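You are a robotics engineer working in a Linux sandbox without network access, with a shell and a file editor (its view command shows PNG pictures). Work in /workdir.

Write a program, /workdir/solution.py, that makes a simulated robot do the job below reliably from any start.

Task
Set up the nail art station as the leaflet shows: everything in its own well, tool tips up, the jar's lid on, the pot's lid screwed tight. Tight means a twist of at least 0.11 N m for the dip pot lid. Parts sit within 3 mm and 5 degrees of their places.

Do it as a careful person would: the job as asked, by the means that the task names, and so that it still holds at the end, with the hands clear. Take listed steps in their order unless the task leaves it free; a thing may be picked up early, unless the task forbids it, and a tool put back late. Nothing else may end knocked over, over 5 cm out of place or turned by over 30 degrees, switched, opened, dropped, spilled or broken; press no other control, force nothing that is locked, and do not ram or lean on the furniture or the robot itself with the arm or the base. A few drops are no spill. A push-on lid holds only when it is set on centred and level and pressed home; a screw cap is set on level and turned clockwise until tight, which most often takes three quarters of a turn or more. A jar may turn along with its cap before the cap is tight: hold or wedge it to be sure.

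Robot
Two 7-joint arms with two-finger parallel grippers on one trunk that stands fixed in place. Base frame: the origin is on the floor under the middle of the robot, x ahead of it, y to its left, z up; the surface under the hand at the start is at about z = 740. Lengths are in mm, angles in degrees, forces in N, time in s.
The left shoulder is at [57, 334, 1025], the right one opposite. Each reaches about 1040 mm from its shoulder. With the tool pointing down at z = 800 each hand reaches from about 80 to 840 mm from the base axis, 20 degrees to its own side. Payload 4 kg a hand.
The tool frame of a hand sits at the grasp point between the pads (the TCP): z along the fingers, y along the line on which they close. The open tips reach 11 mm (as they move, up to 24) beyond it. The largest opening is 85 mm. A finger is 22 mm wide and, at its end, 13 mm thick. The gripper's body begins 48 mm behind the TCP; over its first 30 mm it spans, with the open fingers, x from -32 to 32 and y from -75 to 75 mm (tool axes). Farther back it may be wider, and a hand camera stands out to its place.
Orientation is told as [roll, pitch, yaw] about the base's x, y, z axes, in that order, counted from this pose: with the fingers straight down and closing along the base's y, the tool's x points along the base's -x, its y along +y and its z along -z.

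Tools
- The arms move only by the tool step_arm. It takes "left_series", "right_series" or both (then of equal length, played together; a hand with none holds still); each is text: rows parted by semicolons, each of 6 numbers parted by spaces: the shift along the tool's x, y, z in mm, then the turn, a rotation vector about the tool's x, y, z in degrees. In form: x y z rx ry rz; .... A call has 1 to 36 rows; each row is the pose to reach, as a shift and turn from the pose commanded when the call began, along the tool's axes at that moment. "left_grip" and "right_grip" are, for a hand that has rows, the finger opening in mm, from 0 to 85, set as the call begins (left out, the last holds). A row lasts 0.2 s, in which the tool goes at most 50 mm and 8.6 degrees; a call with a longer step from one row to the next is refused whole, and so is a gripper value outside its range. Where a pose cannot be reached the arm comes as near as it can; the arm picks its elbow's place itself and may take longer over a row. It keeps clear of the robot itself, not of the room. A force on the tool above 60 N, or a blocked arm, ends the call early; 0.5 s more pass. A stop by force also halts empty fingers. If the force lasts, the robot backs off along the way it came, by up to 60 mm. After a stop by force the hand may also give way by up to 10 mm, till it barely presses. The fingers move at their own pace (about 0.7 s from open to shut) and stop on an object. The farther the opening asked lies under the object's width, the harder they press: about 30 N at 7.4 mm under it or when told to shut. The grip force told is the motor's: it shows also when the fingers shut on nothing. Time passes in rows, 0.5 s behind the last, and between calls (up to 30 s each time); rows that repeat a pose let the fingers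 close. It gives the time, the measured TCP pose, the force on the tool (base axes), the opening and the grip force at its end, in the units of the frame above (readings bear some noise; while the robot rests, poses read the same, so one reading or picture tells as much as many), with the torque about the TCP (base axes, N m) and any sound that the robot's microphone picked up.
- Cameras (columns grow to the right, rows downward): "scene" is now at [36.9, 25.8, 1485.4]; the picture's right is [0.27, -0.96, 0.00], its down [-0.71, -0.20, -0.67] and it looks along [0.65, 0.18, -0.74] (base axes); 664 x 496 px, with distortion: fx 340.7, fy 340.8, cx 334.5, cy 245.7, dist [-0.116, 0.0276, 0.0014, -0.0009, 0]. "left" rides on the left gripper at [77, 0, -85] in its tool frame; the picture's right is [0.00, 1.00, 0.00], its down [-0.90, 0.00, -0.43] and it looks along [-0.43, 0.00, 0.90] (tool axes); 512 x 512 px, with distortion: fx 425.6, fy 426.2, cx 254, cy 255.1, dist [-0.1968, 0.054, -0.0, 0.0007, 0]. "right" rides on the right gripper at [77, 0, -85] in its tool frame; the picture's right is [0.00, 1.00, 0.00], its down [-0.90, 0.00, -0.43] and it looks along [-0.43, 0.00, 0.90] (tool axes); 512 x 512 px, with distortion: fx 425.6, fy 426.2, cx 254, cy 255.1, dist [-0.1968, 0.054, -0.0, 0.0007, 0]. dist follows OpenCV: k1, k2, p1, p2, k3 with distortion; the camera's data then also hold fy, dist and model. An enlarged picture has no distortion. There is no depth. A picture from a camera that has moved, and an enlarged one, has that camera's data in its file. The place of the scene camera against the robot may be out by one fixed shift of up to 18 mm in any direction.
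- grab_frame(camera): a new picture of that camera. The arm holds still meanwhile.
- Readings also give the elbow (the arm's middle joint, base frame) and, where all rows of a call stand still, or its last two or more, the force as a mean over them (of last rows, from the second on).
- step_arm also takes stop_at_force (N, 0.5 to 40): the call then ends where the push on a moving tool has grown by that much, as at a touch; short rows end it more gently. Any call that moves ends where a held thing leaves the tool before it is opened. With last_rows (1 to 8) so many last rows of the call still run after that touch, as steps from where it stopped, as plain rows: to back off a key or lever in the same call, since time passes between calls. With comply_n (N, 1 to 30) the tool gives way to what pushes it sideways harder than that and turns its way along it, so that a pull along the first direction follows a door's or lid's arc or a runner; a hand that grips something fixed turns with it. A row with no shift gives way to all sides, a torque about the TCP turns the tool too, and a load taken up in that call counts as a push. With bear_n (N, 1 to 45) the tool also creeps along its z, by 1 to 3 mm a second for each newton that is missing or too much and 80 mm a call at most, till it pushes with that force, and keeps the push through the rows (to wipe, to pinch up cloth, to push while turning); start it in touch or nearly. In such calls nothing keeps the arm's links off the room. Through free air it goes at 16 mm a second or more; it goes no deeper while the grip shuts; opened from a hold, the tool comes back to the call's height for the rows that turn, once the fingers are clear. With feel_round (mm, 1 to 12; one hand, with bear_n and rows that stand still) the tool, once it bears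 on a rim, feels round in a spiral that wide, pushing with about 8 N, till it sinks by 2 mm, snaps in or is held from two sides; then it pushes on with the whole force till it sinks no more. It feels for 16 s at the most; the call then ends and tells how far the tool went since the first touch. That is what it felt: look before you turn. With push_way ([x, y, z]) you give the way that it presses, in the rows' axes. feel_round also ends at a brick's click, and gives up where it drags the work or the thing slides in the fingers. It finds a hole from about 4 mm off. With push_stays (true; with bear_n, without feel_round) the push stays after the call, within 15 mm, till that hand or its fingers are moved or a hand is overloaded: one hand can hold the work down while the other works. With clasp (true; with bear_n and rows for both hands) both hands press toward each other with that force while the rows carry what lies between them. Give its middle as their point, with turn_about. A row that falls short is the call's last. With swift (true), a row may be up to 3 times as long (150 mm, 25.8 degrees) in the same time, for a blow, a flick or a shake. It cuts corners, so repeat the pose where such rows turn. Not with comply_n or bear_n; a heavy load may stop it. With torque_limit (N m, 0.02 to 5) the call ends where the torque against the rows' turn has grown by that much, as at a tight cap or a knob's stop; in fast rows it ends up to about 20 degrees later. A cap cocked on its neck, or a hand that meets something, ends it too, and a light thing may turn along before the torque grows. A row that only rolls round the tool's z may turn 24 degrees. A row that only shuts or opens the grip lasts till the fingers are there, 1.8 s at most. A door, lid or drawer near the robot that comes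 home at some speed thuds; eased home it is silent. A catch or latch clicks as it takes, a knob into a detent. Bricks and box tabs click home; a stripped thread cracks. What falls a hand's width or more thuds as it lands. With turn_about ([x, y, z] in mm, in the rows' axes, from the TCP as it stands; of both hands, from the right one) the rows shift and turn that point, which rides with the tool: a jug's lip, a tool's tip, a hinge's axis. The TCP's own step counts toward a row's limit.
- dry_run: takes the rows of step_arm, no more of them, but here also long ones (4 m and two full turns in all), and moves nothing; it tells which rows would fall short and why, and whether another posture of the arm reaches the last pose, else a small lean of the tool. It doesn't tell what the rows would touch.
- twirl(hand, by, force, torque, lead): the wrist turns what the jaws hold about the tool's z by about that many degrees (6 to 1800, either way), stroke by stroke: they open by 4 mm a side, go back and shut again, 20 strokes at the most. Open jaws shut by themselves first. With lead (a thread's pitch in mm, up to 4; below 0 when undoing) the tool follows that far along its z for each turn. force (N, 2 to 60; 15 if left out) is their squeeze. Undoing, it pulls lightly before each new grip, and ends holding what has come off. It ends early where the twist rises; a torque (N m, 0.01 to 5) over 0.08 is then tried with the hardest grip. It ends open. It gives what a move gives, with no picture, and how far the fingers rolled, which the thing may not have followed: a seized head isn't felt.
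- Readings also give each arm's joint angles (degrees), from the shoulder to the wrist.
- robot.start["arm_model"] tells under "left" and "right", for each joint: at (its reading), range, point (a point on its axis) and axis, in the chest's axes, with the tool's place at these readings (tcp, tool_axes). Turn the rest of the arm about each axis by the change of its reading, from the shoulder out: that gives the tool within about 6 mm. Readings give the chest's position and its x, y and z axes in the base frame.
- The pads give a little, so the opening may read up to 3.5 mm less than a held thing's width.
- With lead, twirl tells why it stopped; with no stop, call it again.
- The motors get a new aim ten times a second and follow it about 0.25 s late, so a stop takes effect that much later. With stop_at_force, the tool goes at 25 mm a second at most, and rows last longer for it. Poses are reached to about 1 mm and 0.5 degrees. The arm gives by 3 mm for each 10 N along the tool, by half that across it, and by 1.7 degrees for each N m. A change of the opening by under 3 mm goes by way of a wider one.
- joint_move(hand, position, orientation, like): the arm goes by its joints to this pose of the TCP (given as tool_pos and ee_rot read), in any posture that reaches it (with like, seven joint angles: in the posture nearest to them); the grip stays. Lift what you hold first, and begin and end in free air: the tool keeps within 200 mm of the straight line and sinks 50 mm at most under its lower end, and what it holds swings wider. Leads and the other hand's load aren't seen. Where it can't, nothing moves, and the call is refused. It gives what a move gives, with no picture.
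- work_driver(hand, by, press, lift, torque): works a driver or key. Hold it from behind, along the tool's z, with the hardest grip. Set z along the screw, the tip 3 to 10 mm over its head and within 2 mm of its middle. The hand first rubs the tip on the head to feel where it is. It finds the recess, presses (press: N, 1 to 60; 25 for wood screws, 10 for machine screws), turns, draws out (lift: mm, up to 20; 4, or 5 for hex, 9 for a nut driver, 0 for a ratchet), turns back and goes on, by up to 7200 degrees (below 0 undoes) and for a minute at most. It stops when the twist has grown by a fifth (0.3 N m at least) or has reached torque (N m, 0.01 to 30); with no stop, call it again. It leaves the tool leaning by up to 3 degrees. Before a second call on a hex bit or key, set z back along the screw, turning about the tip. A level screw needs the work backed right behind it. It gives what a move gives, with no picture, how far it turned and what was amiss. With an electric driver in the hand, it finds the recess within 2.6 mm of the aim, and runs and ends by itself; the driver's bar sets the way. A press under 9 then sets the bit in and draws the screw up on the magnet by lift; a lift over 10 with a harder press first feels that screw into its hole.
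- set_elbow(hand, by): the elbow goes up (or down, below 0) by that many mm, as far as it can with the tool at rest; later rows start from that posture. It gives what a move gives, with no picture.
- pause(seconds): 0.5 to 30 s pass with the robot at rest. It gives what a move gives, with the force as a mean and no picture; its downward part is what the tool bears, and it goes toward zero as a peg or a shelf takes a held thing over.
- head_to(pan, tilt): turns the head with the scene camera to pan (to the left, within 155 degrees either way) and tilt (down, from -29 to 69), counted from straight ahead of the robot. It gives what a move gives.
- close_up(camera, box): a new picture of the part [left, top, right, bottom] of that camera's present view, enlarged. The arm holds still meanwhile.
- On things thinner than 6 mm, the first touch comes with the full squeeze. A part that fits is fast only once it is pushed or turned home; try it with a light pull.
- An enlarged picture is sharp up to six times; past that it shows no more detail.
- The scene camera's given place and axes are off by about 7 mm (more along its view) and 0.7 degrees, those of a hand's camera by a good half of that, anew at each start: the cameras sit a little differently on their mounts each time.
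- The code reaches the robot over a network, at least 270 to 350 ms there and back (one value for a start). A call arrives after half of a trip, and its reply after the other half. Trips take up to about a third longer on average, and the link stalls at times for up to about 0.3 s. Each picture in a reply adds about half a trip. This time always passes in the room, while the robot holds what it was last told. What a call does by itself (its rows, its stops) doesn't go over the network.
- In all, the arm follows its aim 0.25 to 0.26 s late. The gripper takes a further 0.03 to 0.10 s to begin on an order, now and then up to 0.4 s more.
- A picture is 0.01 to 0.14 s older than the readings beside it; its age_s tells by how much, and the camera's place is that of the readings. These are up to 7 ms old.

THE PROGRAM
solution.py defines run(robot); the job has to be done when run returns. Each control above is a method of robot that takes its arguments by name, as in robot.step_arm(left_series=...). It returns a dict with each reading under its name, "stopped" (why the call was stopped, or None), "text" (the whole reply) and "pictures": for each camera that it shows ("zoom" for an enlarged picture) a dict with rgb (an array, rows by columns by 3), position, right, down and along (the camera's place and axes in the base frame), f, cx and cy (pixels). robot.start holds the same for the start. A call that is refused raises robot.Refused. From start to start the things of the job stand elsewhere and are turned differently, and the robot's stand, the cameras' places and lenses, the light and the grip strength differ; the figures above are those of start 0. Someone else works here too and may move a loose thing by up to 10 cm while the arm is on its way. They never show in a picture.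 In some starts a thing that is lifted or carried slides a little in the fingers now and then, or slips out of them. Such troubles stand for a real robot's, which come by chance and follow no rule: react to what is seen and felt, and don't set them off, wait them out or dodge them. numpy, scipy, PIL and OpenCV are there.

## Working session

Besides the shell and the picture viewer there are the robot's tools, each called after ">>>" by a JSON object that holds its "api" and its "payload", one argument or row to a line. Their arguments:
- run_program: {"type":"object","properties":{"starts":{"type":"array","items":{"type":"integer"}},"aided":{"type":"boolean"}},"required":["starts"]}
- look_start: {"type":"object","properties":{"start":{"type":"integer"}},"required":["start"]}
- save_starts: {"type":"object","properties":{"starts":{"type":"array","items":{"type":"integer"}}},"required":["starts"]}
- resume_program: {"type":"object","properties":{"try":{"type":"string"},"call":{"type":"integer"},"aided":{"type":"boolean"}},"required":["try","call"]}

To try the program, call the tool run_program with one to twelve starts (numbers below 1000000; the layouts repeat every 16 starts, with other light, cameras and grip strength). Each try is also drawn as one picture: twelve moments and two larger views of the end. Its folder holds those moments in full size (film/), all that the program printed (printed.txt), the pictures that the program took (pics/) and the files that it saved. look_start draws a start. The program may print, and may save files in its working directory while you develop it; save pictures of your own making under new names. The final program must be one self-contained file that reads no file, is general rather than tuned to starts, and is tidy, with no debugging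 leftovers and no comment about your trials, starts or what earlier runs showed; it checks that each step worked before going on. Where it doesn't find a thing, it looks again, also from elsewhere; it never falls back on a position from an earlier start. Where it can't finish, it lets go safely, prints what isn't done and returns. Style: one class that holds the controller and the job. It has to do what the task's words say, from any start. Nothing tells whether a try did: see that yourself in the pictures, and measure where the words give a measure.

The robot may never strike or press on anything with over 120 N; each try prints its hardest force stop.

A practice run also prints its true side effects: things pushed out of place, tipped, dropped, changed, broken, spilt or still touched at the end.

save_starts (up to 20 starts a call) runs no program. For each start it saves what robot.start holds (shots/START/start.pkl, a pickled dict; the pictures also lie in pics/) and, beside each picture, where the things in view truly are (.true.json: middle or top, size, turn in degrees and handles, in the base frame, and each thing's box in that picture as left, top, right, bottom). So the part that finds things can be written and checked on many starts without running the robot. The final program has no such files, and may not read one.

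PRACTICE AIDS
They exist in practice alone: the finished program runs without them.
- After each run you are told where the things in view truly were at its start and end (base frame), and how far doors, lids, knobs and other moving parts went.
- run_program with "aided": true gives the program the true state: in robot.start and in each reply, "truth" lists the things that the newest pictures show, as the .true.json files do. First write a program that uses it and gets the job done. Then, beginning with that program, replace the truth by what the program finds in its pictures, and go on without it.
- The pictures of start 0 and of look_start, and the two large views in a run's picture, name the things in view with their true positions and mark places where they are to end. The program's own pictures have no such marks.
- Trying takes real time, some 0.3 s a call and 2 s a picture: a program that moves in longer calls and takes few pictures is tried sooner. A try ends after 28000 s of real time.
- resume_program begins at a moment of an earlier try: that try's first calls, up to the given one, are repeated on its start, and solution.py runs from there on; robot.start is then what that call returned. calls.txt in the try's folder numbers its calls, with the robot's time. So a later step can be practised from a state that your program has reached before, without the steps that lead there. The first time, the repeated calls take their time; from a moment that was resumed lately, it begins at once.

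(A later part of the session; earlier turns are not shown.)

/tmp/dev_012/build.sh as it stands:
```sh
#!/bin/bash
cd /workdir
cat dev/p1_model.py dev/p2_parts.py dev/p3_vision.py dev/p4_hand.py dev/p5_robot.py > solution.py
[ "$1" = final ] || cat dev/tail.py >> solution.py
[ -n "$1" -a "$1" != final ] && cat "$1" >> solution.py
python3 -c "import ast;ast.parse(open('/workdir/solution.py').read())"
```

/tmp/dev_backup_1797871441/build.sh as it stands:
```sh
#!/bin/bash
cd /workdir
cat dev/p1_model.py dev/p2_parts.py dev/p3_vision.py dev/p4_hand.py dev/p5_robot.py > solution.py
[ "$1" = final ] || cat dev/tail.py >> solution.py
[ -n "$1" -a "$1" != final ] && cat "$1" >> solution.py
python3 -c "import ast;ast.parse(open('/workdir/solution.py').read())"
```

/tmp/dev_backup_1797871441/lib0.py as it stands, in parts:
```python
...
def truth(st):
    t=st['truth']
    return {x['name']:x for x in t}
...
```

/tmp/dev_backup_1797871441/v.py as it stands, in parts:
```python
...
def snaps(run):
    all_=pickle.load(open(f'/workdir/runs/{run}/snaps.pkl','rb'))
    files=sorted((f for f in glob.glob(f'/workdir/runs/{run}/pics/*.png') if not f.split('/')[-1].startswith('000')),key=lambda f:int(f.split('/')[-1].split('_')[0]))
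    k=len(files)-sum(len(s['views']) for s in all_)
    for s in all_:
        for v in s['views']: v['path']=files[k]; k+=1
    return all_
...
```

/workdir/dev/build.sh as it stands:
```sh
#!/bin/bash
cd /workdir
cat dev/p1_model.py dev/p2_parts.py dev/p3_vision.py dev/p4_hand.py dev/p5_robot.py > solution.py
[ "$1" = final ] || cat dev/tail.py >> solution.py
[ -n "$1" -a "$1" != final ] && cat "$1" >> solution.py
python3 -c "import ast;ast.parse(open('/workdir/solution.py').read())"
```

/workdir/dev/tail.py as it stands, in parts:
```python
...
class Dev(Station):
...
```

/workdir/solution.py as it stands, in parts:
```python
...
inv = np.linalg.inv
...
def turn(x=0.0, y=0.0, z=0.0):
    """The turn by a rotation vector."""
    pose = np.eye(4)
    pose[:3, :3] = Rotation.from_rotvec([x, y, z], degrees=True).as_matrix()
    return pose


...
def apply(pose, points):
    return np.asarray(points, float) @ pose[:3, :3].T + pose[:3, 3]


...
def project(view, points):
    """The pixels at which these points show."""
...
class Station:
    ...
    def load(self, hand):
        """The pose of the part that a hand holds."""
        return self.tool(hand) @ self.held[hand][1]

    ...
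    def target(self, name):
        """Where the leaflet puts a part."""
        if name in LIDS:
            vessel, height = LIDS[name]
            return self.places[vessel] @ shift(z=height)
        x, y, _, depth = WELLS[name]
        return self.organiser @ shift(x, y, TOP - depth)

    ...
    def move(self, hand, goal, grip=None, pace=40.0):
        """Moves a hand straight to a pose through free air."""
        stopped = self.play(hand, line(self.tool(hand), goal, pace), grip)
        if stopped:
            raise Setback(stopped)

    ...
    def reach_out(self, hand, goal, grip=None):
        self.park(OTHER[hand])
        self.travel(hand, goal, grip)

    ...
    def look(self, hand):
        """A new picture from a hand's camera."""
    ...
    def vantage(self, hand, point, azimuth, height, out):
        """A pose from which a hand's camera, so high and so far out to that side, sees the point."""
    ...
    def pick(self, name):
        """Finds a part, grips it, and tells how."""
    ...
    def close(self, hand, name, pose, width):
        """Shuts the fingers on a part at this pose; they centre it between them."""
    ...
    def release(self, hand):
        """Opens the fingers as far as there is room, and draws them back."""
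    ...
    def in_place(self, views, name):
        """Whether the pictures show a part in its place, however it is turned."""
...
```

>>> {"api": "run_program", "payload": {
  "starts": [91,93,94,95,96,97,98,99,100,101,102,104]
}}

```text
start 91: the program ran to its end; ended at 820 s after 337 calls; force stops 0; side effects: none; picture: runs/020_start91/film.png
truly, at the start (base frame, mm): desk organiser middle [488.0, -45.0, 757.0], turned -91.0 degrees; amber polish bottle middle [369.0, -193.0, 778.0], turned -173.0 degrees; ivory polish bottle middle [533.0, -431.0, 778.0], turned 168.0 degrees; jade polish bottle middle [421.0, -370.0, 778.0], turned 178.0 degrees; cocoa polish bottle middle [364.0, 15.0, 778.0], turned -90.0 degrees; mixing saucer middle [552.0, -309.0, 749.0], turned -48.0 degrees; dip pot middle [662.0, 151.0, 772.0], turned 51.0 degrees; wipes jar middle [616.0, 235.0, 769.0], turned 159.0 degrees; wipes jar lid middle [632.0, -204.0, 755.0], turned 127.0 degrees; marbling tool middle [473.0, 252.0, 758.0], turned -110.0 degrees; striping brush middle [462.0, 213.0, 758.0], turned -110.0 degrees; flat brush middle [485.0, 290.0, 758.0], turned -110.0 degrees; dip pot lid middle [464.0, -277.0, 747.0], turned 1.0 degrees; brush rest middle [462.0, 256.0, 749.0], turned -110.0 degrees; station leaflet middle [839.0, -69.0, 873.0], turned -88.0 degrees; teal mailer right inner wall middle [493.0, 405.0, 741.0], turned to -0.0 degrees (shut 90.0, open 0.0)
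truly, at the end (base frame, mm): desk organiser middle [488.0, -45.0, 757.0], turned -91.0 degrees; amber polish bottle middle [448.0, 74.0, 794.0], turned -144.0 degrees; ivory polish bottle middle [447.0, 21.0, 794.0], turned -91.0 degrees; jade polish bottle middle [447.0, -31.0, 794.0], turned -91.0 degrees; cocoa polish bottle middle [445.0, -83.0, 794.0], turned -92.0 degrees; mixing saucer middle [446.0, -151.0, 776.0], turned -91.0 degrees; dip pot middle [531.0, 64.0, 784.0], turned -91.0 degrees; wipes jar middle [529.0, -13.0, 783.0], turned 129.0 degrees; wipes jar lid middle [529.0, -14.0, 820.0], turned 156.0 degrees; marbling tool middle [532.0, -86.0, 813.0], turned -121.0 degrees; striping brush middle [531.0, -125.0, 816.0], turned -105.0 degrees; flat brush middle [530.0, -166.0, 811.0], turned -91.0 degrees; dip pot lid middle [531.0, 64.0, 814.0], turned -165.0 degrees; wrist rest middle [433.0, -620.0, 757.0], turned -92.0 degrees; teal mailer middle [493.0, 580.0, 741.0], turned -90.0 degrees; teal mailer front wall middle [414.0, 580.0, 741.0], turned to 0.0 degrees (shut 90.0, open 0.0)
truly, parts that move: teal mailer right inner wall turns from 90 (shut) to 0 (open) degrees: -0 at the start, -0 to -0 on the way, -0 at the end; teal mailer front wall turns from 90 (shut) to 0 (open) degrees: 0 at the start, 0 to 0 on the way, 0 at the end; teal mailer right front ear turns from 90 (shut) to 0 (open) degrees: -0 at the start, -0 to -0 on the way, -0 at the end; teal mailer right wall top turns from 90 (shut) to 0 (open) degrees: -0 at the start, -0 to -0 on the way, -0 at the end
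The station is set up.

start 93: the program ran to its end; ended at 893 s after 375 calls; force stops 0; side effects: none; picture: runs/020_start93/film.png
truly, at the start (base frame, mm): desk organiser middle [536.0, -87.0, 757.0], turned -92.0 degrees; amber polish bottle middle [488.0, -282.0, 778.0], turned 4.0 degrees; ivory polish bottle middle [706.0, -403.0, 778.0], turned 74.0 degrees; jade polish bottle middle [636.0, -398.0, 778.0], turned -111.0 degrees; cocoa polish bottle middle [487.0, -350.0, 778.0], turned 59.0 degrees; mixing saucer middle [679.0, -206.0, 749.0], turned 118.0 degrees; dip pot middle [662.0, 290.0, 772.0], turned 85.0 degrees; wipes jar middle [714.0, 98.0, 769.0], turned 90.0 degrees; wipes jar lid middle [730.0, -14.0, 755.0], turned 54.0 degrees; marbling tool middle [588.0, 193.0, 758.0], turned -94.0 degrees; striping brush middle [589.0, 153.0, 758.0], turned -94.0 degrees; flat brush middle [590.0, 233.0, 758.0], turned -94.0 degrees; dip pot lid middle [704.0, -102.0, 747.0], turned 113.0 degrees; brush rest middle [576.0, 194.0, 749.0], turned -94.0 degrees; teal mailer right inner wall middle [543.0, 404.0, 741.0], turned to -0.0 degrees (shut 90.0, open 0.0)
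truly, at the end (base frame, mm): desk organiser middle [536.0, -87.0, 757.0], turned -92.0 degrees; amber polish bottle middle [499.0, 32.0, 794.0], turned 32.0 degrees; ivory polish bottle middle [497.0, -22.0, 794.0], turned 178.0 degrees; jade polish bottle middle [494.0, -73.0, 794.0], turned -2.0 degrees; cocoa polish bottle middle [494.0, -126.0, 794.0], turned 72.0 degrees; mixing saucer middle [493.0, -193.0, 776.0], turned -92.0 degrees; dip pot middle [580.0, 21.0, 784.0], turned -91.0 degrees; wipes jar middle [578.0, -56.0, 783.0], turned 52.0 degrees; wipes jar lid middle [577.0, -56.0, 820.0], turned 51.0 degrees; marbling tool middle [580.0, -128.0, 813.0], turned -121.0 degrees; striping brush middle [578.0, -168.0, 816.0], turned -106.0 degrees; flat brush middle [577.0, -209.0, 811.0], turned -92.0 degrees; dip pot lid middle [580.0, 21.0, 814.0], turned -70.0 degrees; wrist rest middle [483.0, -620.0, 757.0], turned -92.0 degrees; teal mailer front wall middle [464.0, 580.0, 741.0], turned to 0.0 degrees (shut 90.0, open 0.0); teal mailer middle [543.0, 580.0, 741.0], turned -90.0 degrees
truly, parts that move: teal mailer right inner wall turns from 90 (shut) to 0 (open) degrees: -0 at the start, -0 to -0 on the way, -0 at the end; teal mailer front wall turns from 90 (shut) to 0 (open) degrees: 0 at the start, 0 to 0 on the way, 0 at the end; teal mailer right front ear turns from 90 (shut) to 0 (open) degrees: -0 at the start, -0 to -0 on the way, -0 at the end; teal mailer right wall top turns from 90 (shut) to 0 (open) degrees: -0 at the start, -0 to -0 on the way, -0 at the end
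The station is set up.

start 94: the program ran to its end; ended at 992 s after 402 calls; force stops 0; side effects: none; picture: runs/020_start94/film.png
truly, at the start (base frame, mm): desk organiser middle [598.0, 140.0, 757.0], turned -90.0 degrees; amber polish bottle middle [465.0, 42.0, 778.0], turned 136.0 degrees; ivory polish bottle middle [592.0, -138.0, 778.0], turned 167.0 degrees; jade polish bottle middle [600.0, -72.0, 778.0], turned -99.0 degrees; cocoa polish bottle middle [717.0, 119.0, 778.0], turned -94.0 degrees; mixing saucer middle [670.0, -68.0, 749.0], turned 28.0 degrees; dip pot middle [780.0, 201.0, 772.0], turned 153.0 degrees; wipes jar middle [673.0, 522.0, 769.0], turned 157.0 degrees; wipes jar lid middle [783.0, 329.0, 755.0], turned 115.0 degrees; marbling tool middle [546.0, 414.0, 758.0], turned -88.0 degrees; striping brush middle [551.0, 374.0, 758.0], turned -88.0 degrees; flat brush middle [544.0, 454.0, 758.0], turned -88.0 degrees; dip pot lid middle [672.0, -179.0, 747.0], turned 120.0 degrees; brush rest middle [534.0, 414.0, 749.0], turned -88.0 degrees; teal mailer right inner wall middle [593.0, 604.0, 741.0], turned to -0.0 degrees (shut 90.0, open 0.0); teal mailer right wall top middle [593.0, 635.0, 741.0], turned to -0.0 degrees (shut 90.0, open 0.0)
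truly, at the end (base frame, mm): desk organiser middle [597.0, 140.0, 757.0], turned -91.0 degrees; amber polish bottle middle [558.0, 259.0, 794.0], turned 96.0 degrees; ivory polish bottle middle [556.0, 206.0, 794.0], turned -91.0 degrees; jade polish bottle middle [556.0, 153.0, 794.0], turned 179.0 degrees; cocoa polish bottle middle [555.0, 102.0, 794.0], turned -110.0 degrees; mixing saucer middle [556.0, 34.0, 776.0], turned -91.0 degrees; dip pot middle [640.0, 249.0, 784.0], turned 90.0 degrees; wipes jar middle [639.0, 171.0, 783.0], turned 141.0 degrees; wipes jar lid middle [638.0, 171.0, 820.0], turned 116.0 degrees; marbling tool middle [642.0, 100.0, 813.0], turned -61.0 degrees; striping brush middle [641.0, 60.0, 816.0], turned -75.0 degrees; flat brush middle [640.0, 19.0, 811.0], turned -91.0 degrees; dip pot lid middle [640.0, 249.0, 814.0], turned -31.0 degrees; dust collector case middle [583.0, -670.0, 780.0], turned -90.0 degrees; teal mailer right front ear middle [515.0, 674.0, 741.0], turned to -0.0 degrees (shut 90.0, open 0.0); wrist rest middle [533.0, -420.0, 757.0], turned -92.0 degrees
truly, parts that move: teal mailer right inner wall turns from 90 (shut) to 0 (open) degrees: -0 at the start, -0 to -0 on the way, -0 at the end; teal mailer right wall top turns from 90 (shut) to 0 (open) degrees: -0 at the start, -0 to -0 on the way, -0 at the end; teal mailer right front ear turns from 90 (shut) to 0 (open) degrees: -0 at the start, -0 to -0 on the way, -0 at the end; teal mailer right back ear turns from 90 (shut) to 0 (open) degrees: 0 at the start, 0 to 0 on the way, 0 at the end
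The station is set up.

start 95: the program ran to its end; ended at 815 s after 341 calls; force stops 0; side effects: none; picture: runs/020_start95/film.png
truly, at the start (base frame, mm): desk organiser middle [508.0, -1.0, 757.0], turned -94.0 degrees; amber polish bottle middle [690.0, -89.0, 778.0], turned -85.0 degrees; ivory polish bottle middle [529.0, -218.0, 778.0], turned 102.0 degrees; jade polish bottle middle [542.0, -361.0, 778.0], turned 149.0 degrees; cocoa polish bottle middle [371.0, 41.0, 778.0], turned -107.0 degrees; mixing saucer middle [617.0, -271.0, 749.0], turned -124.0 degrees; dip pot middle [624.0, 238.0, 772.0], turned 35.0 degrees; wipes jar middle [643.0, 325.0, 769.0], turned -36.0 degrees; wipes jar lid middle [679.0, -4.0, 755.0], turned 8.0 degrees; marbling tool middle [472.0, 248.0, 758.0], turned -98.0 degrees; striping brush middle [469.0, 208.0, 758.0], turned -98.0 degrees; flat brush middle [476.0, 288.0, 758.0], turned -98.0 degrees; dip pot lid middle [411.0, -224.0, 747.0], turned 134.0 degrees; brush rest middle [460.0, 250.0, 749.0], turned -98.0 degrees; teal mailer right inner wall middle [493.0, 455.0, 741.0], turned to -0.0 degrees (shut 90.0, open 0.0); teal mailer right wall top middle [493.0, 485.0, 741.0], turned to -0.0 degrees (shut 90.0, open 0.0)
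truly, at the end (base frame, mm): desk organiser middle [508.0, -1.0, 757.0], turned -94.0 degrees; amber polish bottle middle [474.0, 119.0, 794.0], turned -74.0 degrees; ivory polish bottle middle [471.0, 66.0, 794.0], turned 175.0 degrees; jade polish bottle middle [468.0, 14.0, 794.0], turned -94.0 degrees; cocoa polish bottle middle [464.0, -38.0, 794.0], turned -110.0 degrees; mixing saucer middle [461.0, -105.0, 776.0], turned -95.0 degrees; dip pot middle [555.0, 107.0, 784.0], turned -93.0 degrees; wipes jar middle [551.0, 28.0, 783.0], turned -100.0 degrees; wipes jar lid middle [551.0, 28.0, 820.0], turned 17.0 degrees; marbling tool middle [550.0, -44.0, 813.0], turned -94.0 degrees; striping brush middle [548.0, -84.0, 816.0], turned -108.0 degrees; flat brush middle [545.0, -123.0, 811.0], turned -94.0 degrees; dip pot lid middle [555.0, 107.0, 814.0], turned -18.0 degrees; wrist rest middle [433.0, -570.0, 757.0], turned -92.0 degrees; teal mailer right outer wall middle [493.0, 516.0, 741.0], turned to -0.0 degrees (shut 90.0, open 0.0); teal mailer right front ear middle [415.0, 524.0, 741.0], turned to -0.0 degrees (shut 90.0, open 0.0)
truly, parts that move: teal mailer right inner wall turns from 90 (shut) to 0 (open) degrees: -0 at the start, -0 to -0 on the way, -0 at the end; teal mailer right wall top turns from 90 (shut) to 0 (open) degrees: -0 at the start, -0 to -0 on the way, -0 at the end; teal mailer right outer wall turns from 90 (shut) to 0 (open) degrees: -0 at the start, -0 to -0 on the way, -0 at the end; teal mailer right front ear turns from 90 (shut) to 0 (open) degrees: -0 at the start, -0 to -0 on the way, -0 at the end; teal mailer right lid wing turns from 90 (shut) to 0 (open) degrees: 0 at the start, 0 to 0 on the way, 0 at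 the end
The station is set up.

start 96: the program ran to its end; ended at 950 s after 402 calls; force stops 0; side effects: none; picture: runs/020_start96/film.png
truly, at the start (base frame, mm): desk organiser middle [557.0, 99.0, 757.0], turned -100.0 degrees; amber polish bottle middle [722.0, -94.0, 778.0], turned -38.0 degrees; ivory polish bottle middle [535.0, -231.0, 778.0], turned 176.0 degrees; jade polish bottle middle [463.0, -186.0, 778.0], turned -52.0 degrees; cocoa polish bottle middle [477.0, -115.0, 778.0], turned 53.0 degrees; mixing saucer middle [598.0, -145.0, 749.0], turned 79.0 degrees; dip pot middle [745.0, 239.0, 772.0], turned 168.0 degrees; wipes jar middle [694.0, 526.0, 769.0], turned 154.0 degrees; wipes jar lid middle [743.0, 114.0, 755.0], turned -135.0 degrees; marbling tool middle [618.0, 350.0, 758.0], turned -98.0 degrees; striping brush middle [615.0, 310.0, 758.0], turned -98.0 degrees; flat brush middle [622.0, 390.0, 758.0], turned -98.0 degrees; dip pot lid middle [704.0, -207.0, 747.0], turned 166.0 degrees; brush rest middle [606.0, 352.0, 749.0], turned -98.0 degrees; teal mailer right inner wall middle [543.0, 554.0, 741.0], turned to -0.0 degrees (shut 90.0, open 0.0); teal mailer right wall top middle [543.0, 585.0, 741.0], turned to -0.0 degrees (shut 90.0, open 0.0)
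truly, at the end (base frame, mm): desk organiser middle [557.0, 99.0, 757.0], turned -100.0 degrees; amber polish bottle middle [537.0, 223.0, 794.0], turned -3.0 degrees; ivory polish bottle middle [527.0, 170.0, 794.0], turned 168.0 degrees; jade polish bottle middle [517.0, 119.0, 794.0], turned -10.0 degrees; cocoa polish bottle middle [509.0, 67.0, 794.0], turned 58.0 degrees; mixing saucer middle [498.0, 0.0, 776.0], turned -101.0 degrees; dip pot middle [617.0, 199.0, 784.0], turned 80.0 degrees; wipes jar middle [603.0, 122.0, 783.0], turned 128.0 degrees; wipes jar lid middle [603.0, 123.0, 820.0], turned -131.0 degrees; marbling tool middle [594.0, 51.0, 813.0], turned -101.0 degrees; striping brush middle [587.0, 11.0, 816.0], turned -116.0 degrees; flat brush middle [579.0, -28.0, 811.0], turned -101.0 degrees; dip pot lid middle [617.0, 199.0, 814.0], turned 23.0 degrees; wrist rest middle [483.0, -470.0, 757.0], turned -92.0 degrees; teal mailer right front ear middle [465.0, 624.0, 741.0], turned to -0.0 degrees (shut 90.0, open 0.0); teal mailer right inner wall middle [543.0, 554.0, 741.0], turned to -0.0 degrees (shut 90.0, open 0.0)
truly, parts that move: teal mailer right inner wall turns from 90 (shut) to 0 (open) degrees: -0 at the start, -0 to -0 on the way, -0 at the end; teal mailer right wall top turns from 90 (shut) to 0 (open) degrees: -0 at the start, -0 to -0 on the way, -0 at the end; teal mailer right front ear turns from 90 (shut) to 0 (open) degrees: -0 at the start, -0 to -0 on the way, -0 at the end; teal mailer right lid wing turns from 90 (shut) to 0 (open) degrees: 0 at the start, 0 to 0 on the way, 0 at the end; teal mailer right back ear turns from 90 (shut) to 0 (open) degrees: 0 at the start, 0 to 0 on the way, 0 at the end
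The station is set up.

start 97: the program ran to its end; ended at 830 s after 342 calls; force stops 0; side effects: none; picture: runs/020_start97/film.png
truly, at the start (base frame, mm): desk organiser middle [459.0, 52.0, 757.0], turned -85.0 degrees; amber polish bottle middle [448.0, -176.0, 778.0], turned -53.0 degrees; ivory polish bottle middle [623.0, -73.0, 778.0], turned 147.0 degrees; jade polish bottle middle [334.0, -141.0, 778.0], turned -125.0 degrees; cocoa polish bottle middle [631.0, -165.0, 778.0], turned 76.0 degrees; mixing saucer middle [582.0, -281.0, 749.0], turned 25.0 degrees; dip pot middle [626.0, 231.0, 772.0], turned 42.0 degrees; wipes jar middle [347.0, 449.0, 769.0], turned -177.0 degrees; wipes jar lid middle [559.0, 383.0, 755.0], turned 81.0 degrees; marbling tool middle [442.0, 321.0, 758.0], turned -74.0 degrees; striping brush middle [456.0, 283.0, 758.0], turned -74.0 degrees; flat brush middle [429.0, 359.0, 758.0], turned -74.0 degrees; dip pot lid middle [378.0, -253.0, 747.0], turned 118.0 degrees; brush rest middle [430.0, 318.0, 749.0], turned -74.0 degrees; teal mailer right inner wall middle [443.0, 505.0, 741.0], turned to -0.0 degrees (shut 90.0, open 0.0); pleated filter middle [498.0, -465.0, 750.0], turned -94.0 degrees
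truly, at the end (base frame, mm): desk organiser middle [459.0, 52.0, 757.0], turned -85.0 degrees; amber polish bottle middle [407.0, 165.0, 794.0], turned -33.0 degrees; ivory polish bottle middle [412.0, 112.0, 794.0], turned -175.0 degrees; jade polish bottle middle [416.0, 60.0, 794.0], turned -86.0 degrees; cocoa polish bottle middle [421.0, 8.0, 794.0], turned 126.0 degrees; mixing saucer middle [428.0, -59.0, 776.0], turned -85.0 degrees; dip pot middle [490.0, 165.0, 784.0], turned -85.0 degrees; wipes jar middle [495.0, 86.0, 783.0], turned 158.0 degrees; wipes jar lid middle [495.0, 86.0, 820.0], turned 72.0 degrees; marbling tool middle [507.0, 16.0, 813.0], turned -115.0 degrees; striping brush middle [511.0, -24.0, 816.0], turned -100.0 degrees; flat brush middle [514.0, -65.0, 811.0], turned -85.0 degrees; dip pot lid middle [490.0, 165.0, 814.0], turned -41.0 degrees; pleated filter middle [498.0, -580.0, 750.0], turned -85.0 degrees; wrist rest middle [383.0, -520.0, 757.0], turned -92.0 degrees; teal mailer right outer wall middle [443.0, 566.0, 741.0], turned to -0.0 degrees (shut 90.0, open 0.0)
truly, parts that move: teal mailer right inner wall turns from 90 (shut) to 0 (open) degrees: -0 at the start, -0 to -0 on the way, -0 at the end; teal mailer right outer wall turns from 90 (shut) to 0 (open) degrees: -0 at the start, -0 to -0 on the way, -0 at the end; teal mailer right wall top turns from 90 (shut) to 0 (open) degrees: -0 at the start, -0 to -0 on the way, -0 at the end; teal mailer right front ear turns from 90 (shut) to 0 (open) degrees: -0 at the start, -0 to -0 on the way, -0 at the end; teal mailer right back ear turns from 90 (shut) to 0 (open) degrees: 0 at the start, 0 to 0 on the way, 0 at the end
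The station is set up.

start 98: the program ran to its end; ended at 840 s after 332 calls; force stops 0; side effects: none; picture: runs/020_start98/film.png
truly, at the start (base frame, mm): desk organiser middle [504.0, 9.0, 757.0], turned -91.0 degrees; amber polish bottle middle [755.0, -181.0, 778.0], turned -176.0 degrees; ivory polish bottle middle [531.0, -251.0, 778.0], turned -155.0 degrees; jade polish bottle middle [716.0, -257.0, 778.0], turned 152.0 degrees; cocoa polish bottle middle [528.0, -191.0, 778.0], turned -170.0 degrees; mixing saucer middle [708.0, -59.0, 749.0], turned -42.0 degrees; dip pot middle [654.0, 153.0, 772.0], turned -94.0 degrees; wipes jar middle [676.0, 407.0, 769.0], turned -99.0 degrees; wipes jar lid middle [511.0, 414.0, 755.0], turned 14.0 degrees; marbling tool middle [582.0, 293.0, 758.0], turned -57.0 degrees; striping brush middle [607.0, 261.0, 758.0], turned -57.0 degrees; flat brush middle [559.0, 326.0, 758.0], turned -57.0 degrees; dip pot lid middle [452.0, -235.0, 747.0], turned 98.0 degrees; brush rest middle [572.0, 287.0, 749.0], turned -57.0 degrees
truly, at the end (base frame, mm): desk organiser middle [504.0, 9.0, 757.0], turned -91.0 degrees; amber polish bottle middle [464.0, 128.0, 794.0], turned -118.0 degrees; ivory polish bottle middle [463.0, 74.0, 794.0], turned -91.0 degrees; jade polish bottle middle [464.0, 21.0, 794.0], turned -90.0 degrees; cocoa polish bottle middle [462.0, -31.0, 794.0], turned 174.0 degrees; mixing saucer middle [464.0, -99.0, 776.0], turned -90.0 degrees; dip pot middle [545.0, 118.0, 784.0], turned -91.0 degrees; wipes jar middle [545.0, 41.0, 783.0], turned -129.0 degrees; wipes jar lid middle [545.0, 41.0, 820.0], turned -16.0 degrees; marbling tool middle [548.0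, -32.0, 813.0], turned -91.0 degrees; striping brush middle [549.0, -72.0, 816.0], turned -106.0 degrees; flat brush middle [548.0, -112.0, 811.0], turned -91.0 degrees; dip pot lid middle [545.0, 118.0, 814.0], turned -82.0 degrees; wrist rest middle [483.0, -520.0, 757.0], turned -92.0 degrees; teal mailer right front ear middle [465.0, 574.0, 741.0], turned to -0.0 degrees (shut 90.0, open 0.0); teal mailer right outer wall middle [543.0, 566.0, 741.0], turned to -0.0 degrees (shut 90.0, open 0.0)
truly, parts that move: teal mailer right front ear turns from 90 (shut) to 0 (open) degrees: -0 at the start, -0 to -0 on the way, -0 at the end; teal mailer right outer wall turns from 90 (shut) to 0 (open) degrees: -0 at the start, -0 to -0 on the way, -0 at the end; teal mailer right wall top turns from 90 (shut) to 0 (open) degrees: -0 at the start, -0 to -0 on the way, -0 at the end; teal mailer right inner wall turns from 90 (shut) to 0 (open) degrees: -0 at the start, -0 to -0 on the way, -0 at the end; teal mailer right lid wing turns from 90 (shut) to 0 (open) degrees: 0 at the start, 0 to 0 on the way, 0 at the end; teal mailer right back ear turns from 90 (shut) to 0 (open) degrees: 0 at the start, 0 to 0 on the way, 0 at the end
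The station is set up.

start 99: the program ran to its end; ended at 867 s after 357 calls; force stops 0; side effects: none; picture: runs/020_start99/film.png
truly, at the start (base frame, mm): desk organiser middle [394.0, -4.0, 757.0], turned -95.0 degrees; amber polish bottle middle [377.0, -233.0, 778.0], turned -26.0 degrees; ivory polish bottle middle [632.0, -244.0, 778.0], turned 57.0 degrees; jade polish bottle middle [304.0, -255.0, 778.0], turned -116.0 degrees; cocoa polish bottle middle [453.0, -204.0, 778.0], turned -144.0 degrees; mixing saucer middle [528.0, -270.0, 749.0], turned 107.0 degrees; dip pot middle [547.0, 22.0, 772.0], turned 134.0 degrees; wipes jar middle [592.0, 351.0, 769.0], turned -135.0 degrees; wipes jar lid middle [575.0, 196.0, 755.0], turned -127.0 degrees; marbling tool middle [405.0, 296.0, 758.0], turned -58.0 degrees; striping brush middle [429.0, 264.0, 758.0], turned -58.0 degrees; flat brush middle [382.0, 329.0, 758.0], turned -58.0 degrees; dip pot lid middle [707.0, -293.0, 747.0], turned 179.0 degrees; brush rest middle [394.0, 289.0, 749.0], turned -58.0 degrees; station leaflet middle [766.0, 70.0, 873.0], turned -92.0 degrees; teal mailer right inner wall middle [393.0, 455.0, 741.0], turned to -0.0 degrees (shut 90.0, open 0.0)
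truly, at the end (base frame, mm): desk organiser middle [394.0, -4.0, 757.0], turned -95.0 degrees; amber polish bottle middle [363.0, 117.0, 794.0], turned -2.0 degrees; ivory polish bottle middle [358.0, 64.0, 794.0], turned 175.0 degrees; jade polish bottle middle [354.0, 11.0, 794.0], turned 175.0 degrees; cocoa polish bottle middle [349.0, -40.0, 794.0], turned -128.0 degrees; mixing saucer middle [345.0, -108.0, 776.0], turned -95.0 degrees; dip pot middle [445.0, 102.0, 784.0], turned 85.0 degrees; wipes jar middle [438.0, 24.0, 783.0], turned -172.0 degrees; wipes jar lid middle [437.0, 24.0, 820.0], turned -133.0 degrees; marbling tool middle [436.0, -48.0, 813.0], turned -126.0 degrees; striping brush middle [433.0, -87.0, 816.0], turned -110.0 degrees; flat brush middle [429.0, -127.0, 811.0], turned -96.0 degrees; dip pot lid middle [445.0, 102.0, 814.0], turned 56.0 degrees; pleated filter middle [448.0, -515.0, 750.0], turned -94.0 degrees; teal mailer right back ear middle [471.0, 524.0, 741.0], turned to 0.0 degrees (shut 90.0, open 0.0); pleated filter middle [448.0, -630.0, 750.0], turned -85.0 degrees
truly, parts that move: teal mailer right inner wall turns from 90 (shut) to 0 (open) degrees: -0 at the start, -0 to -0 on the way, -0 at the end; teal mailer right back ear turns from 90 (shut) to 0 (open) degrees: 0 at the start, 0 to 0 on the way, 0 at the end; teal mailer back wall turns from 90 (shut) to 0 (open) degrees: -0 at the start, -0 to -0 on the way, -0 at the end; teal mailer right outer wall turns from 90 (shut) to 0 (open) degrees: -0 at the start, -0 to -0 on the way, -0 at the end; teal mailer right lid wing turns from 90 (shut) to 0 (open) degrees: 0 at the start, 0 to 0 on the way, 0 at the end; teal mailer right wall top turns from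 90 (shut) to 0 (open) degrees: -0 at the start, -0 to -0 on the way, -0 at the end
Could not put away (jar) - it was moved
The station is set up.

start 100: the program ran to its end; ended at 864 s after 364 calls; force stops 0; side effects: none; picture: runs/020_start100/film.png
truly, at the start (base frame, mm): desk organiser middle [443.0, 171.0, 757.0], turned -91.0 degrees; amber polish bottle middle [534.0, -34.0, 778.0], turned -23.0 degrees; ivory polish bottle middle [591.0, 233.0, 778.0], turned -29.0 degrees; jade polish bottle middle [490.0, -189.0, 778.0], turned 67.0 degrees; cocoa polish bottle middle [361.0, -179.0, 778.0], turned 176.0 degrees; mixing saucer middle [574.0, -146.0, 749.0], turned 36.0 degrees; dip pot middle [547.0, 513.0, 772.0], turned 9.0 degrees; wipes jar middle [698.0, 423.0, 769.0], turned 165.0 degrees; wipes jar lid middle [591.0, 45.0, 755.0], turned 27.0 degrees; marbling tool middle [505.0, 407.0, 758.0], turned -73.0 degrees; striping brush middle [520.0, 369.0, 758.0], turned -73.0 degrees; flat brush middle [492.0, 444.0, 758.0], turned -73.0 degrees; dip pot lid middle [611.0, 165.0, 747.0], turned 162.0 degrees; teal mailer right inner wall middle [443.0, 605.0, 741.0], turned to -0.0 degrees (shut 90.0, open 0.0); teal mailer right wall top middle [443.0, 635.0, 741.0], turned to -0.0 degrees (shut 90.0, open 0.0); teal mailer right outer wall middle [443.0, 665.0, 741.0], turned to -0.0 degrees (shut 90.0, open 0.0)
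truly, at the end (base frame, mm): desk organiser middle [443.0, 171.0, 757.0], turned -91.0 degrees; amber polish bottle middle [404.0, 289.0, 794.0], turned -23.0 degrees; ivory polish bottle middle [403.0, 237.0, 794.0], turned -91.0 degrees; jade polish bottle middle [401.0, 185.0, 794.0], turned 87.0 degrees; cocoa polish bottle middle [400.0, 132.0, 794.0], turned -141.0 degrees; mixing saucer middle [401.0, 64.0, 776.0], turned -92.0 degrees; dip pot middle [487.0, 279.0, 784.0], turned -91.0 degrees; wipes jar middle [484.0, 202.0, 783.0], turned 153.0 degrees; wipes jar lid middle [484.0, 203.0, 820.0], turned 56.0 degrees; marbling tool middle [487.0, 130.0, 813.0], turned -121.0 degrees; striping brush middle [486.0, 90.0, 816.0], turned -107.0 degrees; flat brush middle [485.0, 50.0, 811.0], turned -92.0 degrees; dip pot lid middle [487.0, 279.0, 814.0], turned 26.0 degrees; dust collector case middle [433.0, -670.0, 780.0], turned -90.0 degrees; teal mailer right inner wall middle [443.0, 605.0, 741.0], turned to -0.0 degrees (shut 90.0, open 0.0); teal mailer right wall top middle [443.0, 635.0, 741.0], turned to -0.0 degrees (shut 90.0, open 0.0)
truly, parts that move: teal mailer right inner wall turns from 90 (shut) to 0 (open) degrees: -0 at the start, -0 to -0 on the way, -0 at the end; teal mailer right wall top turns from 90 (shut) to 0 (open) degrees: -0 at the start, -0 to -0 on the way, -0 at the end; teal mailer right outer wall turns from 90 (shut) to 0 (open) degrees: -0 at the start, -0 to -0 on the way, -0 at the end; teal mailer right lid wing turns from 90 (shut) to 0 (open) degrees: 0 at the start, 0 to 0 on the way, 0 at the end
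Could not put away (jar lid) - it was moved
The station is set up.

start 101: the program ran to its end; ended at 846 s after 337 calls; force stops 0; side effects: none; picture: runs/020_start101/film.png
truly, at the start (base frame, mm): desk organiser middle [382.0, -7.0, 757.0], turned -82.0 degrees; amber polish bottle middle [372.0, -246.0, 778.0], turned 5.0 degrees; ivory polish bottle middle [459.0, -223.0, 778.0], turned -91.0 degrees; jade polish bottle middle [383.0, -309.0, 778.0], turned 145.0 degrees; cocoa polish bottle middle [551.0, -95.0, 778.0], turned 157.0 degrees; mixing saucer middle [535.0, -171.0, 749.0], turned 105.0 degrees; dip pot middle [355.0, 418.0, 772.0], turned -51.0 degrees; wipes jar middle [525.0, 418.0, 769.0], turned 57.0 degrees; wipes jar lid middle [716.0, 223.0, 755.0], turned 53.0 degrees; marbling tool middle [452.0, 285.0, 758.0], turned -121.0 degrees; striping brush middle [434.0, 249.0, 758.0], turned -121.0 degrees; flat brush middle [471.0, 320.0, 758.0], turned -121.0 degrees; dip pot lid middle [555.0, 39.0, 747.0], turned -154.0 degrees; station leaflet middle [753.0, -86.0, 873.0], turned -81.0 degrees; brush rest middle [442.0, 291.0, 749.0], turned -121.0 degrees; teal mailer right inner wall middle [393.0, 505.0, 741.0], turned to -0.0 degrees (shut 90.0, open 0.0)
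truly, at the end (base frame, mm): desk organiser middle [382.0, -7.0, 757.0], turned -82.0 degrees; amber polish bottle middle [324.0, 103.0, 794.0], turned 44.0 degrees; ivory polish bottle middle [331.0, 51.0, 794.0], turned 10.0 degrees; jade polish bottle middle [337.0, 0.0, 794.0], turned -172.0 degrees; cocoa polish bottle middle [345.0, -51.0, 794.0], turned 146.0 degrees; mixing saucer middle [357.0, -118.0, 776.0], turned -82.0 degrees; dip pot middle [406.0, 107.0, 784.0], turned -83.0 degrees; wipes jar middle [418.0, 31.0, 783.0], turned 20.0 degrees; wipes jar lid middle [418.0, 31.0, 820.0], turned 45.0 degrees; marbling tool middle [432.0, -40.0, 813.0], turned -81.0 degrees; striping brush middle [438.0, -80.0, 816.0], turned -97.0 degrees; flat brush middle [443.0, -119.0, 811.0], turned -81.0 degrees; dip pot lid middle [406.0, 107.0, 814.0], turned 17.0 degrees; pleated filter middle [448.0, -580.0, 750.0], turned -85.0 degrees; teal mailer right back ear middle [471.0, 574.0, 741.0], turned to 0.0 degrees (shut 90.0, open 0.0); teal mailer right outer wall middle [393.0, 566.0, 741.0], turned to -0.0 degrees (shut 90.0, open 0.0)
truly, parts that move: teal mailer right inner wall turns from 90 (shut) to 0 (open) degrees: -0 at the start, -0 to -0 on the way, -0 at the end; teal mailer right back ear turns from 90 (shut) to 0 (open) degrees: 0 at the start, 0 to 0 on the way, 0 at the end; teal mailer right outer wall turns from 90 (shut) to 0 (open) degrees: -0 at the start, -0 to -0 on the way, -0 at the end; teal mailer right wall top turns from 90 (shut) to 0 (open) degrees: -0 at the start, -0 to -0 on the way, -0 at the end; teal mailer right lid wing turns from 90 (shut) to 0 (open) degrees: 0 at the start, 0 to 0 on the way, 0 at the end
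The station is set up.

start 102: the program ran to its end; ended at 923 s after 383 calls; force stops 0; side effects: none; picture: runs/020_start102/film.png
truly, at the start (base frame, mm): desk organiser middle [498.0, 90.0, 757.0], turned -90.0 degrees; amber polish bottle middle [373.0, 14.0, 778.0], turned 39.0 degrees; ivory polish bottle middle [668.0, -253.0, 778.0], turned -107.0 degrees; jade polish bottle middle [659.0, -21.0, 778.0], turned -57.0 degrees; cocoa polish bottle middle [714.0, 40.0, 778.0], turned -97.0 degrees; mixing saucer middle [678.0, -145.0, 749.0], turned -104.0 degrees; dip pot middle [709.0, 231.0, 772.0], turned -23.0 degrees; wipes jar middle [676.0, 404.0, 769.0], turned 134.0 degrees; wipes jar lid middle [672.0, 119.0, 755.0], turned 22.0 degrees; marbling tool middle [503.0, 392.0, 758.0], turned -99.0 degrees; striping brush middle [500.0, 352.0, 758.0], turned -99.0 degrees; flat brush middle [508.0, 431.0, 758.0], turned -99.0 degrees; dip pot lid middle [509.0, -211.0, 747.0], turned 158.0 degrees; brush rest middle [492.0, 394.0, 749.0], turned -99.0 degrees; teal mailer right inner wall middle [493.0, 554.0, 741.0], turned to -0.0 degrees (shut 90.0, open 0.0); teal mailer right wall top middle [493.0, 585.0, 741.0], turned to -0.0 degrees (shut 90.0, open 0.0)
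truly, at the end (base frame, mm): desk organiser middle [498.0, 90.0, 757.0], turned -90.0 degrees; amber polish bottle middle [456.0, 208.0, 794.0], turned 39.0 degrees; ivory polish bottle middle [457.0, 154.0, 794.0], turned -1.0 degrees; jade polish bottle middle [456.0, 103.0, 794.0], turned 0.0 degrees; cocoa polish bottle middle [456.0, 51.0, 794.0], turned -83.0 degrees; mixing saucer middle [458.0, -17.0, 776.0], turned -90.0 degrees; dip pot middle [537.0, 200.0, 784.0], turned -91.0 degrees; wipes jar middle [538.0, 122.0, 783.0], turned 101.0 degrees; wipes jar lid middle [538.0, 123.0, 820.0], turned 21.0 degrees; marbling tool middle [543.0, 50.0, 813.0], turned -120.0 degrees; striping brush middle [543.0, 10.0, 816.0], turned -105.0 degrees; flat brush middle [543.0, -30.0, 811.0], turned -90.0 degrees; dip pot lid middle [537.0, 200.0, 814.0], turned 23.0 degrees; wrist rest middle [433.0, -470.0, 757.0], turned -92.0 degrees; teal mailer right inner wall middle [493.0, 554.0, 741.0], turned to -0.0 degrees (shut 90.0, open 0.0); teal mailer right wall top middle [493.0, 585.0, 741.0], turned to -0.0 degrees (shut 90.0, open 0.0)
truly, parts that move: teal mailer right inner wall turns from 90 (shut) to 0 (open) degrees: -0 at the start, -0 to -0 on the way, -0 at the end; teal mailer right wall top turns from 90 (shut) to 0 (open) degrees: -0 at the start, -0 to -0 on the way, -0 at the end; teal mailer right outer wall turns from 90 (shut) to 0 (open) degrees: -0 at the start, -0 to -0 on the way, -0 at the end; teal mailer right lid wing turns from 90 (shut) to 0 (open) degrees: 0 at the start, 0 to 0 on the way, 0 at the end
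Could not put away (jar) - it was moved
The station is set up.

start 104: the program ran to its end; ended at 891 s after 356 calls; force stops 0; side effects: none; picture: runs/020_start104/film.png
truly, at the start (base frame, mm): desk organiser middle [517.0, 100.0, 757.0], turned 0.0 degrees; amber polish bottle middle [383.0, -105.0, 778.0], turned 163.0 degrees; ivory polish bottle middle [567.0, -58.0, 778.0], turned 36.0 degrees; jade polish bottle middle [652.0, -161.0, 778.0], turned -123.0 degrees; cocoa polish bottle middle [505.0, -233.0, 778.0], turned 92.0 degrees; mixing saucer middle [486.0, -158.0, 749.0], turned 24.0 degrees; dip pot middle [682.0, 277.0, 772.0], turned 38.0 degrees; wipes jar middle [852.0, 305.0, 769.0], turned 9.0 degrees; wipes jar lid middle [582.0, 403.0, 755.0], turned 10.0 degrees; marbling tool middle [429.0, 305.0, 758.0], turned -85.0 degrees; striping brush middle [436.0, 266.0, 758.0], turned -85.0 degrees; flat brush middle [423.0, 345.0, 758.0], turned -85.0 degrees; dip pot lid middle [612.0, -258.0, 747.0], turned 119.0 degrees; brush rest middle [417.0, 304.0, 749.0], turned -85.0 degrees; teal mailer right inner wall middle [493.0, 504.0, 741.0], turned to -0.0 degrees (shut 90.0, open 0.0); teal mailer right wall top middle [493.0, 535.0, 741.0], turned to -0.0 degrees (shut 90.0, open 0.0)
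truly, at the end (base frame, mm): desk organiser middle [517.0, 100.0, 757.0], turned 0.0 degrees; amber polish bottle middle [399.0, 59.0, 794.0], turned 178.0 degrees; ivory polish bottle middle [453.0, 58.0, 794.0], turned 0.0 degrees; jade polish bottle middle [506.0, 58.0, 794.0], turned 180.0 degrees; cocoa polish bottle middle [557.0, 59.0, 794.0], turned 123.0 degrees; mixing saucer middle [624.0, 60.0, 776.0], turned 0.0 degrees; dip pot middle [407.0, 141.0, 784.0], turned 2.0 degrees; wipes jar middle [485.0, 139.0, 783.0], turned 146.0 degrees; wipes jar lid middle [485.0, 139.0, 820.0], turned -18.0 degrees; marbling tool middle [557.0, 145.0, 813.0], turned -14.0 degrees; striping brush middle [597.0, 145.0, 816.0], turned -16.0 degrees; flat brush middle [637.0, 146.0, 811.0], turned 6.0 degrees; dip pot lid middle [407.0, 141.0, 814.0], turned -14.0 degrees; wrist rest middle [433.0, -520.0, 757.0], turned -92.0 degrees; teal mailer right outer wall middle [493.0, 565.0, 741.0], turned to -0.0 degrees (shut 90.0, open 0.0); teal mailer right wall top middle [493.0, 535.0, 741.0], turned to -0.0 degrees (shut 90.0, open 0.0)
truly, parts that move: teal mailer right inner wall turns from 90 (shut) to 0 (open) degrees: -0 at the start, -0 to -0 on the way, -0 at the end; teal mailer right wall top turns from 90 (shut) to 0 (open) degrees: -0 at the start, -0 to -0 on the way, -0 at the end; teal mailer right outer wall turns from 90 (shut) to 0 (open) degrees: -0 at the start, -0 to -0 on the way, -0 at the end; teal mailer right front ear turns from 90 (shut) to 0 (open) degrees: -0 at the start, -0 to -0 on the way, -0 at the end; teal mailer right back ear turns from 90 (shut) to 0 (open) degrees: 0 at the start, 0 to 0 on the way, 0 at the end
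The station is set up.
```

```bash
cd /workdir/dev; cp ../solution.py /workdir/dev/final_020.py; python - <<'EOF'
import json,glob
for f in sorted(glob.glob('/workdir/runs/019_start88/pics/*zoom*.json'))[:3]:
    j=json.load(open(f)); print({k:j[k] for k in j if k in('along','right','f','cx','cy','width','height')})
EOF
sed -n '270,274p' ../runs/019_start88/calls.txt | cut -c1-120
cat > exp1.py <<'EOF'

def run(robot):
    start=pickle.load(open('/workdir/shots/8/start.pkl','rb')); now=robot.start
    robot.start=start
    d=Dev(robot)
    snap=[s for s in pickle.load(open('/workdir/runs/019_start88/snaps.pkl','rb')) if s['n']==272][0]
    vars(d).update(pickle.loads(snap['state'])); d.seated.add('flat brush')
    hand='left'; name='flat brush'; log=[]
    def zoom(tag):
        v=d.look(hand); d.in_place([v],name); p=d.places[name]
        c=project(v,apply(p,[0,0,125])); box=np.clip(np.r_[c-43,c+43],0,511).astype(int).tolist()
        r=d.robot.close_up(camera=hand,box=box); z=r['pictures']['zoom']
        log.append(dict(tag=tag,zoom=z,pose=v.pose,place=p,truth=d.robot.truth.get(name),org=d.organiser))
    try:
        for by in (0,-8,35):
            if by:
                hand=d.pick(name).hand
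                d.move(hand,d.load(hand)@turn(z=by)@inv(d.held[hand][1])); d.release(hand); d.seated.add(name)
            zoom('lookout')
            tip=apply(d.target(name),[0,0,131])
            for az,h,out in((90,150,60),(180,150,0)):
                pose=d.vantage(hand,tip,az,h,out)
                if pose is not None: d.reach_out(hand,pose,85); zoom((az,out))
    except Exception: print(traceback.format_exc()[-600:])
    d.out.close(); pickle.dump(log,open('log.pkl','wb'))
EOF
./build.sh dev/exp1.py
```

```text
{'right': [0.0533, -0.9986, 0.0], 'along': [0.5741, 0.0306, -0.8182], 'f': 646.6, 'cx': 623.0, 'cy': 251.5}
{'right': [0.0533, -0.9986, 0.0], 'along': [0.5741, 0.0306, -0.8182], 'f': 681.9, 'cx': 332.3, 'cy': 250.9}
{'right': [0.0533, -0.9986, 0.0], 'along': [0.5741, 0.0306, -0.8182], 'f': 645.1, 'cx': 42.4, 'cy': 251.5}
270 687.5 s step_arm
271 689.1 s step_arm
272 689.6 s grab_frame
273 694.4 s step_arm
274 700.4 s step_arm
```

>>> {"api": "resume_program", "payload": {
  "try": "019_start88",
  "call": 272,
  "aided": true
}}

```text
start 88: the program ran to its end; ended at 706 s after 12 calls; force stops 0; side effects: none; picture: runs/021_start88/film.png
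truly, at the start (base frame, mm): desk organiser middle [517.0, 100.0, 757.0], turned 0.0 degrees; amber polish bottle middle [383.0, -105.0, 778.0], turned 163.0 degrees; ivory polish bottle middle [567.0, -58.0, 778.0], turned 36.0 degrees; jade polish bottle middle [652.0, -161.0, 778.0], turned -123.0 degrees; cocoa polish bottle middle [505.0, -233.0, 778.0], turned 92.0 degrees; mixing saucer middle [486.0, -158.0, 749.0], turned 24.0 degrees; dip pot middle [682.0, 277.0, 772.0], turned 38.0 degrees; wipes jar middle [852.0, 305.0, 769.0], turned 9.0 degrees; wipes jar lid middle [582.0, 403.0, 755.0], turned 10.0 degrees; marbling tool middle [429.0, 305.0, 758.0], turned -85.0 degrees; striping brush middle [436.0, 266.0, 758.0], turned -85.0 degrees; flat brush middle [423.0, 345.0, 758.0], turned -85.0 degrees; dip pot lid middle [612.0, -258.0, 747.0], turned 119.0 degrees; brush rest middle [417.0, 304.0, 749.0], turned -85.0 degrees; teal mailer right inner wall middle [493.0, 504.0, 741.0], turned to -0.0 degrees (shut 90.0, open 0.0); teal mailer right wall top middle [493.0, 535.0, 741.0], turned to -0.0 degrees (shut 90.0, open 0.0)
truly, at the end (base frame, mm): desk organiser middle [517.0, 100.0, 757.0], turned 0.0 degrees; amber polish bottle middle [413.0, 72.0, 797.0], turned 164.0 degrees; ivory polish bottle middle [469.0, 58.0, 793.0], turned 1.0 degrees; jade polish bottle middle [524.0, 59.0, 787.0], turned -177.0 degrees; cocoa polish bottle middle [505.0, -233.0, 778.0], turned 93.0 degrees; mixing saucer middle [625.0, 61.0, 776.0], turned 0.0 degrees; dip pot middle [407.0, 139.0, 784.0], turned -1.0 degrees; wipes jar middle [485.0, 140.0, 783.0], turned 114.0 degrees; wipes jar lid middle [582.0, 403.0, 755.0], turned 10.0 degrees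; marbling tool middle [429.0, 305.0, 758.0], turned -85.0 degrees; striping brush middle [436.0, 266.0, 758.0], turned -85.0 degrees; flat brush middle [421.0, -66.0, 744.0], turned -150.0 degrees; dip pot lid middle [407.0, 139.0, 814.0], turned 27.0 degrees; wrist rest middle [433.0, -520.0, 757.0], turned -92.0 degrees; pleated filter middle [548.0, -580.0, 750.0], turned -85.0 degrees; pleated filter middle [548.0, -465.0, 750.0], turned -94.0 degrees
truly, parts that move: teal mailer right inner wall turns from 90 (shut) to 0 (open) degrees: -0 at the start, -0 to -0 on the way, -0 at the end; teal mailer right wall top turns from 90 (shut) to 0 (open) degrees: -0 at the start, -0 to -0 on the way, -0 at the end; teal mailer right outer wall turns from 90 (shut) to 0 (open) degrees: -0 at the start, -0 to -0 on the way, -0 at the end; teal mailer right front ear turns from 90 (shut) to 0 (open) degrees: -0 at the start, -0 to -0 on the way, -0 at the end; teal mailer right back ear turns from 90 (shut) to 0 (open) degrees: 0 at the start, 0 to 0 on the way, 0 at the end
Traceback (most recent call last):
  File "solution.py", line 1961, in run
    hand=d.pick(name).hand
         ~~~~~~^^^^^^
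  File "solution.py", line 1514, in pick
    self.sight(view, name)
    ~~~~~~~~~~^^^^^^^^^^^^
  File "solution.py", line 1932, in sight
    d=super().sight(views,name); s.note('sight',name,d,s.places[name],s.err(name,s.places[name])); return d
  File "solution.py", line 1315, in sight
    raise Setback("it is not where it was")
<run_path>.Setback: it is not where it was
```

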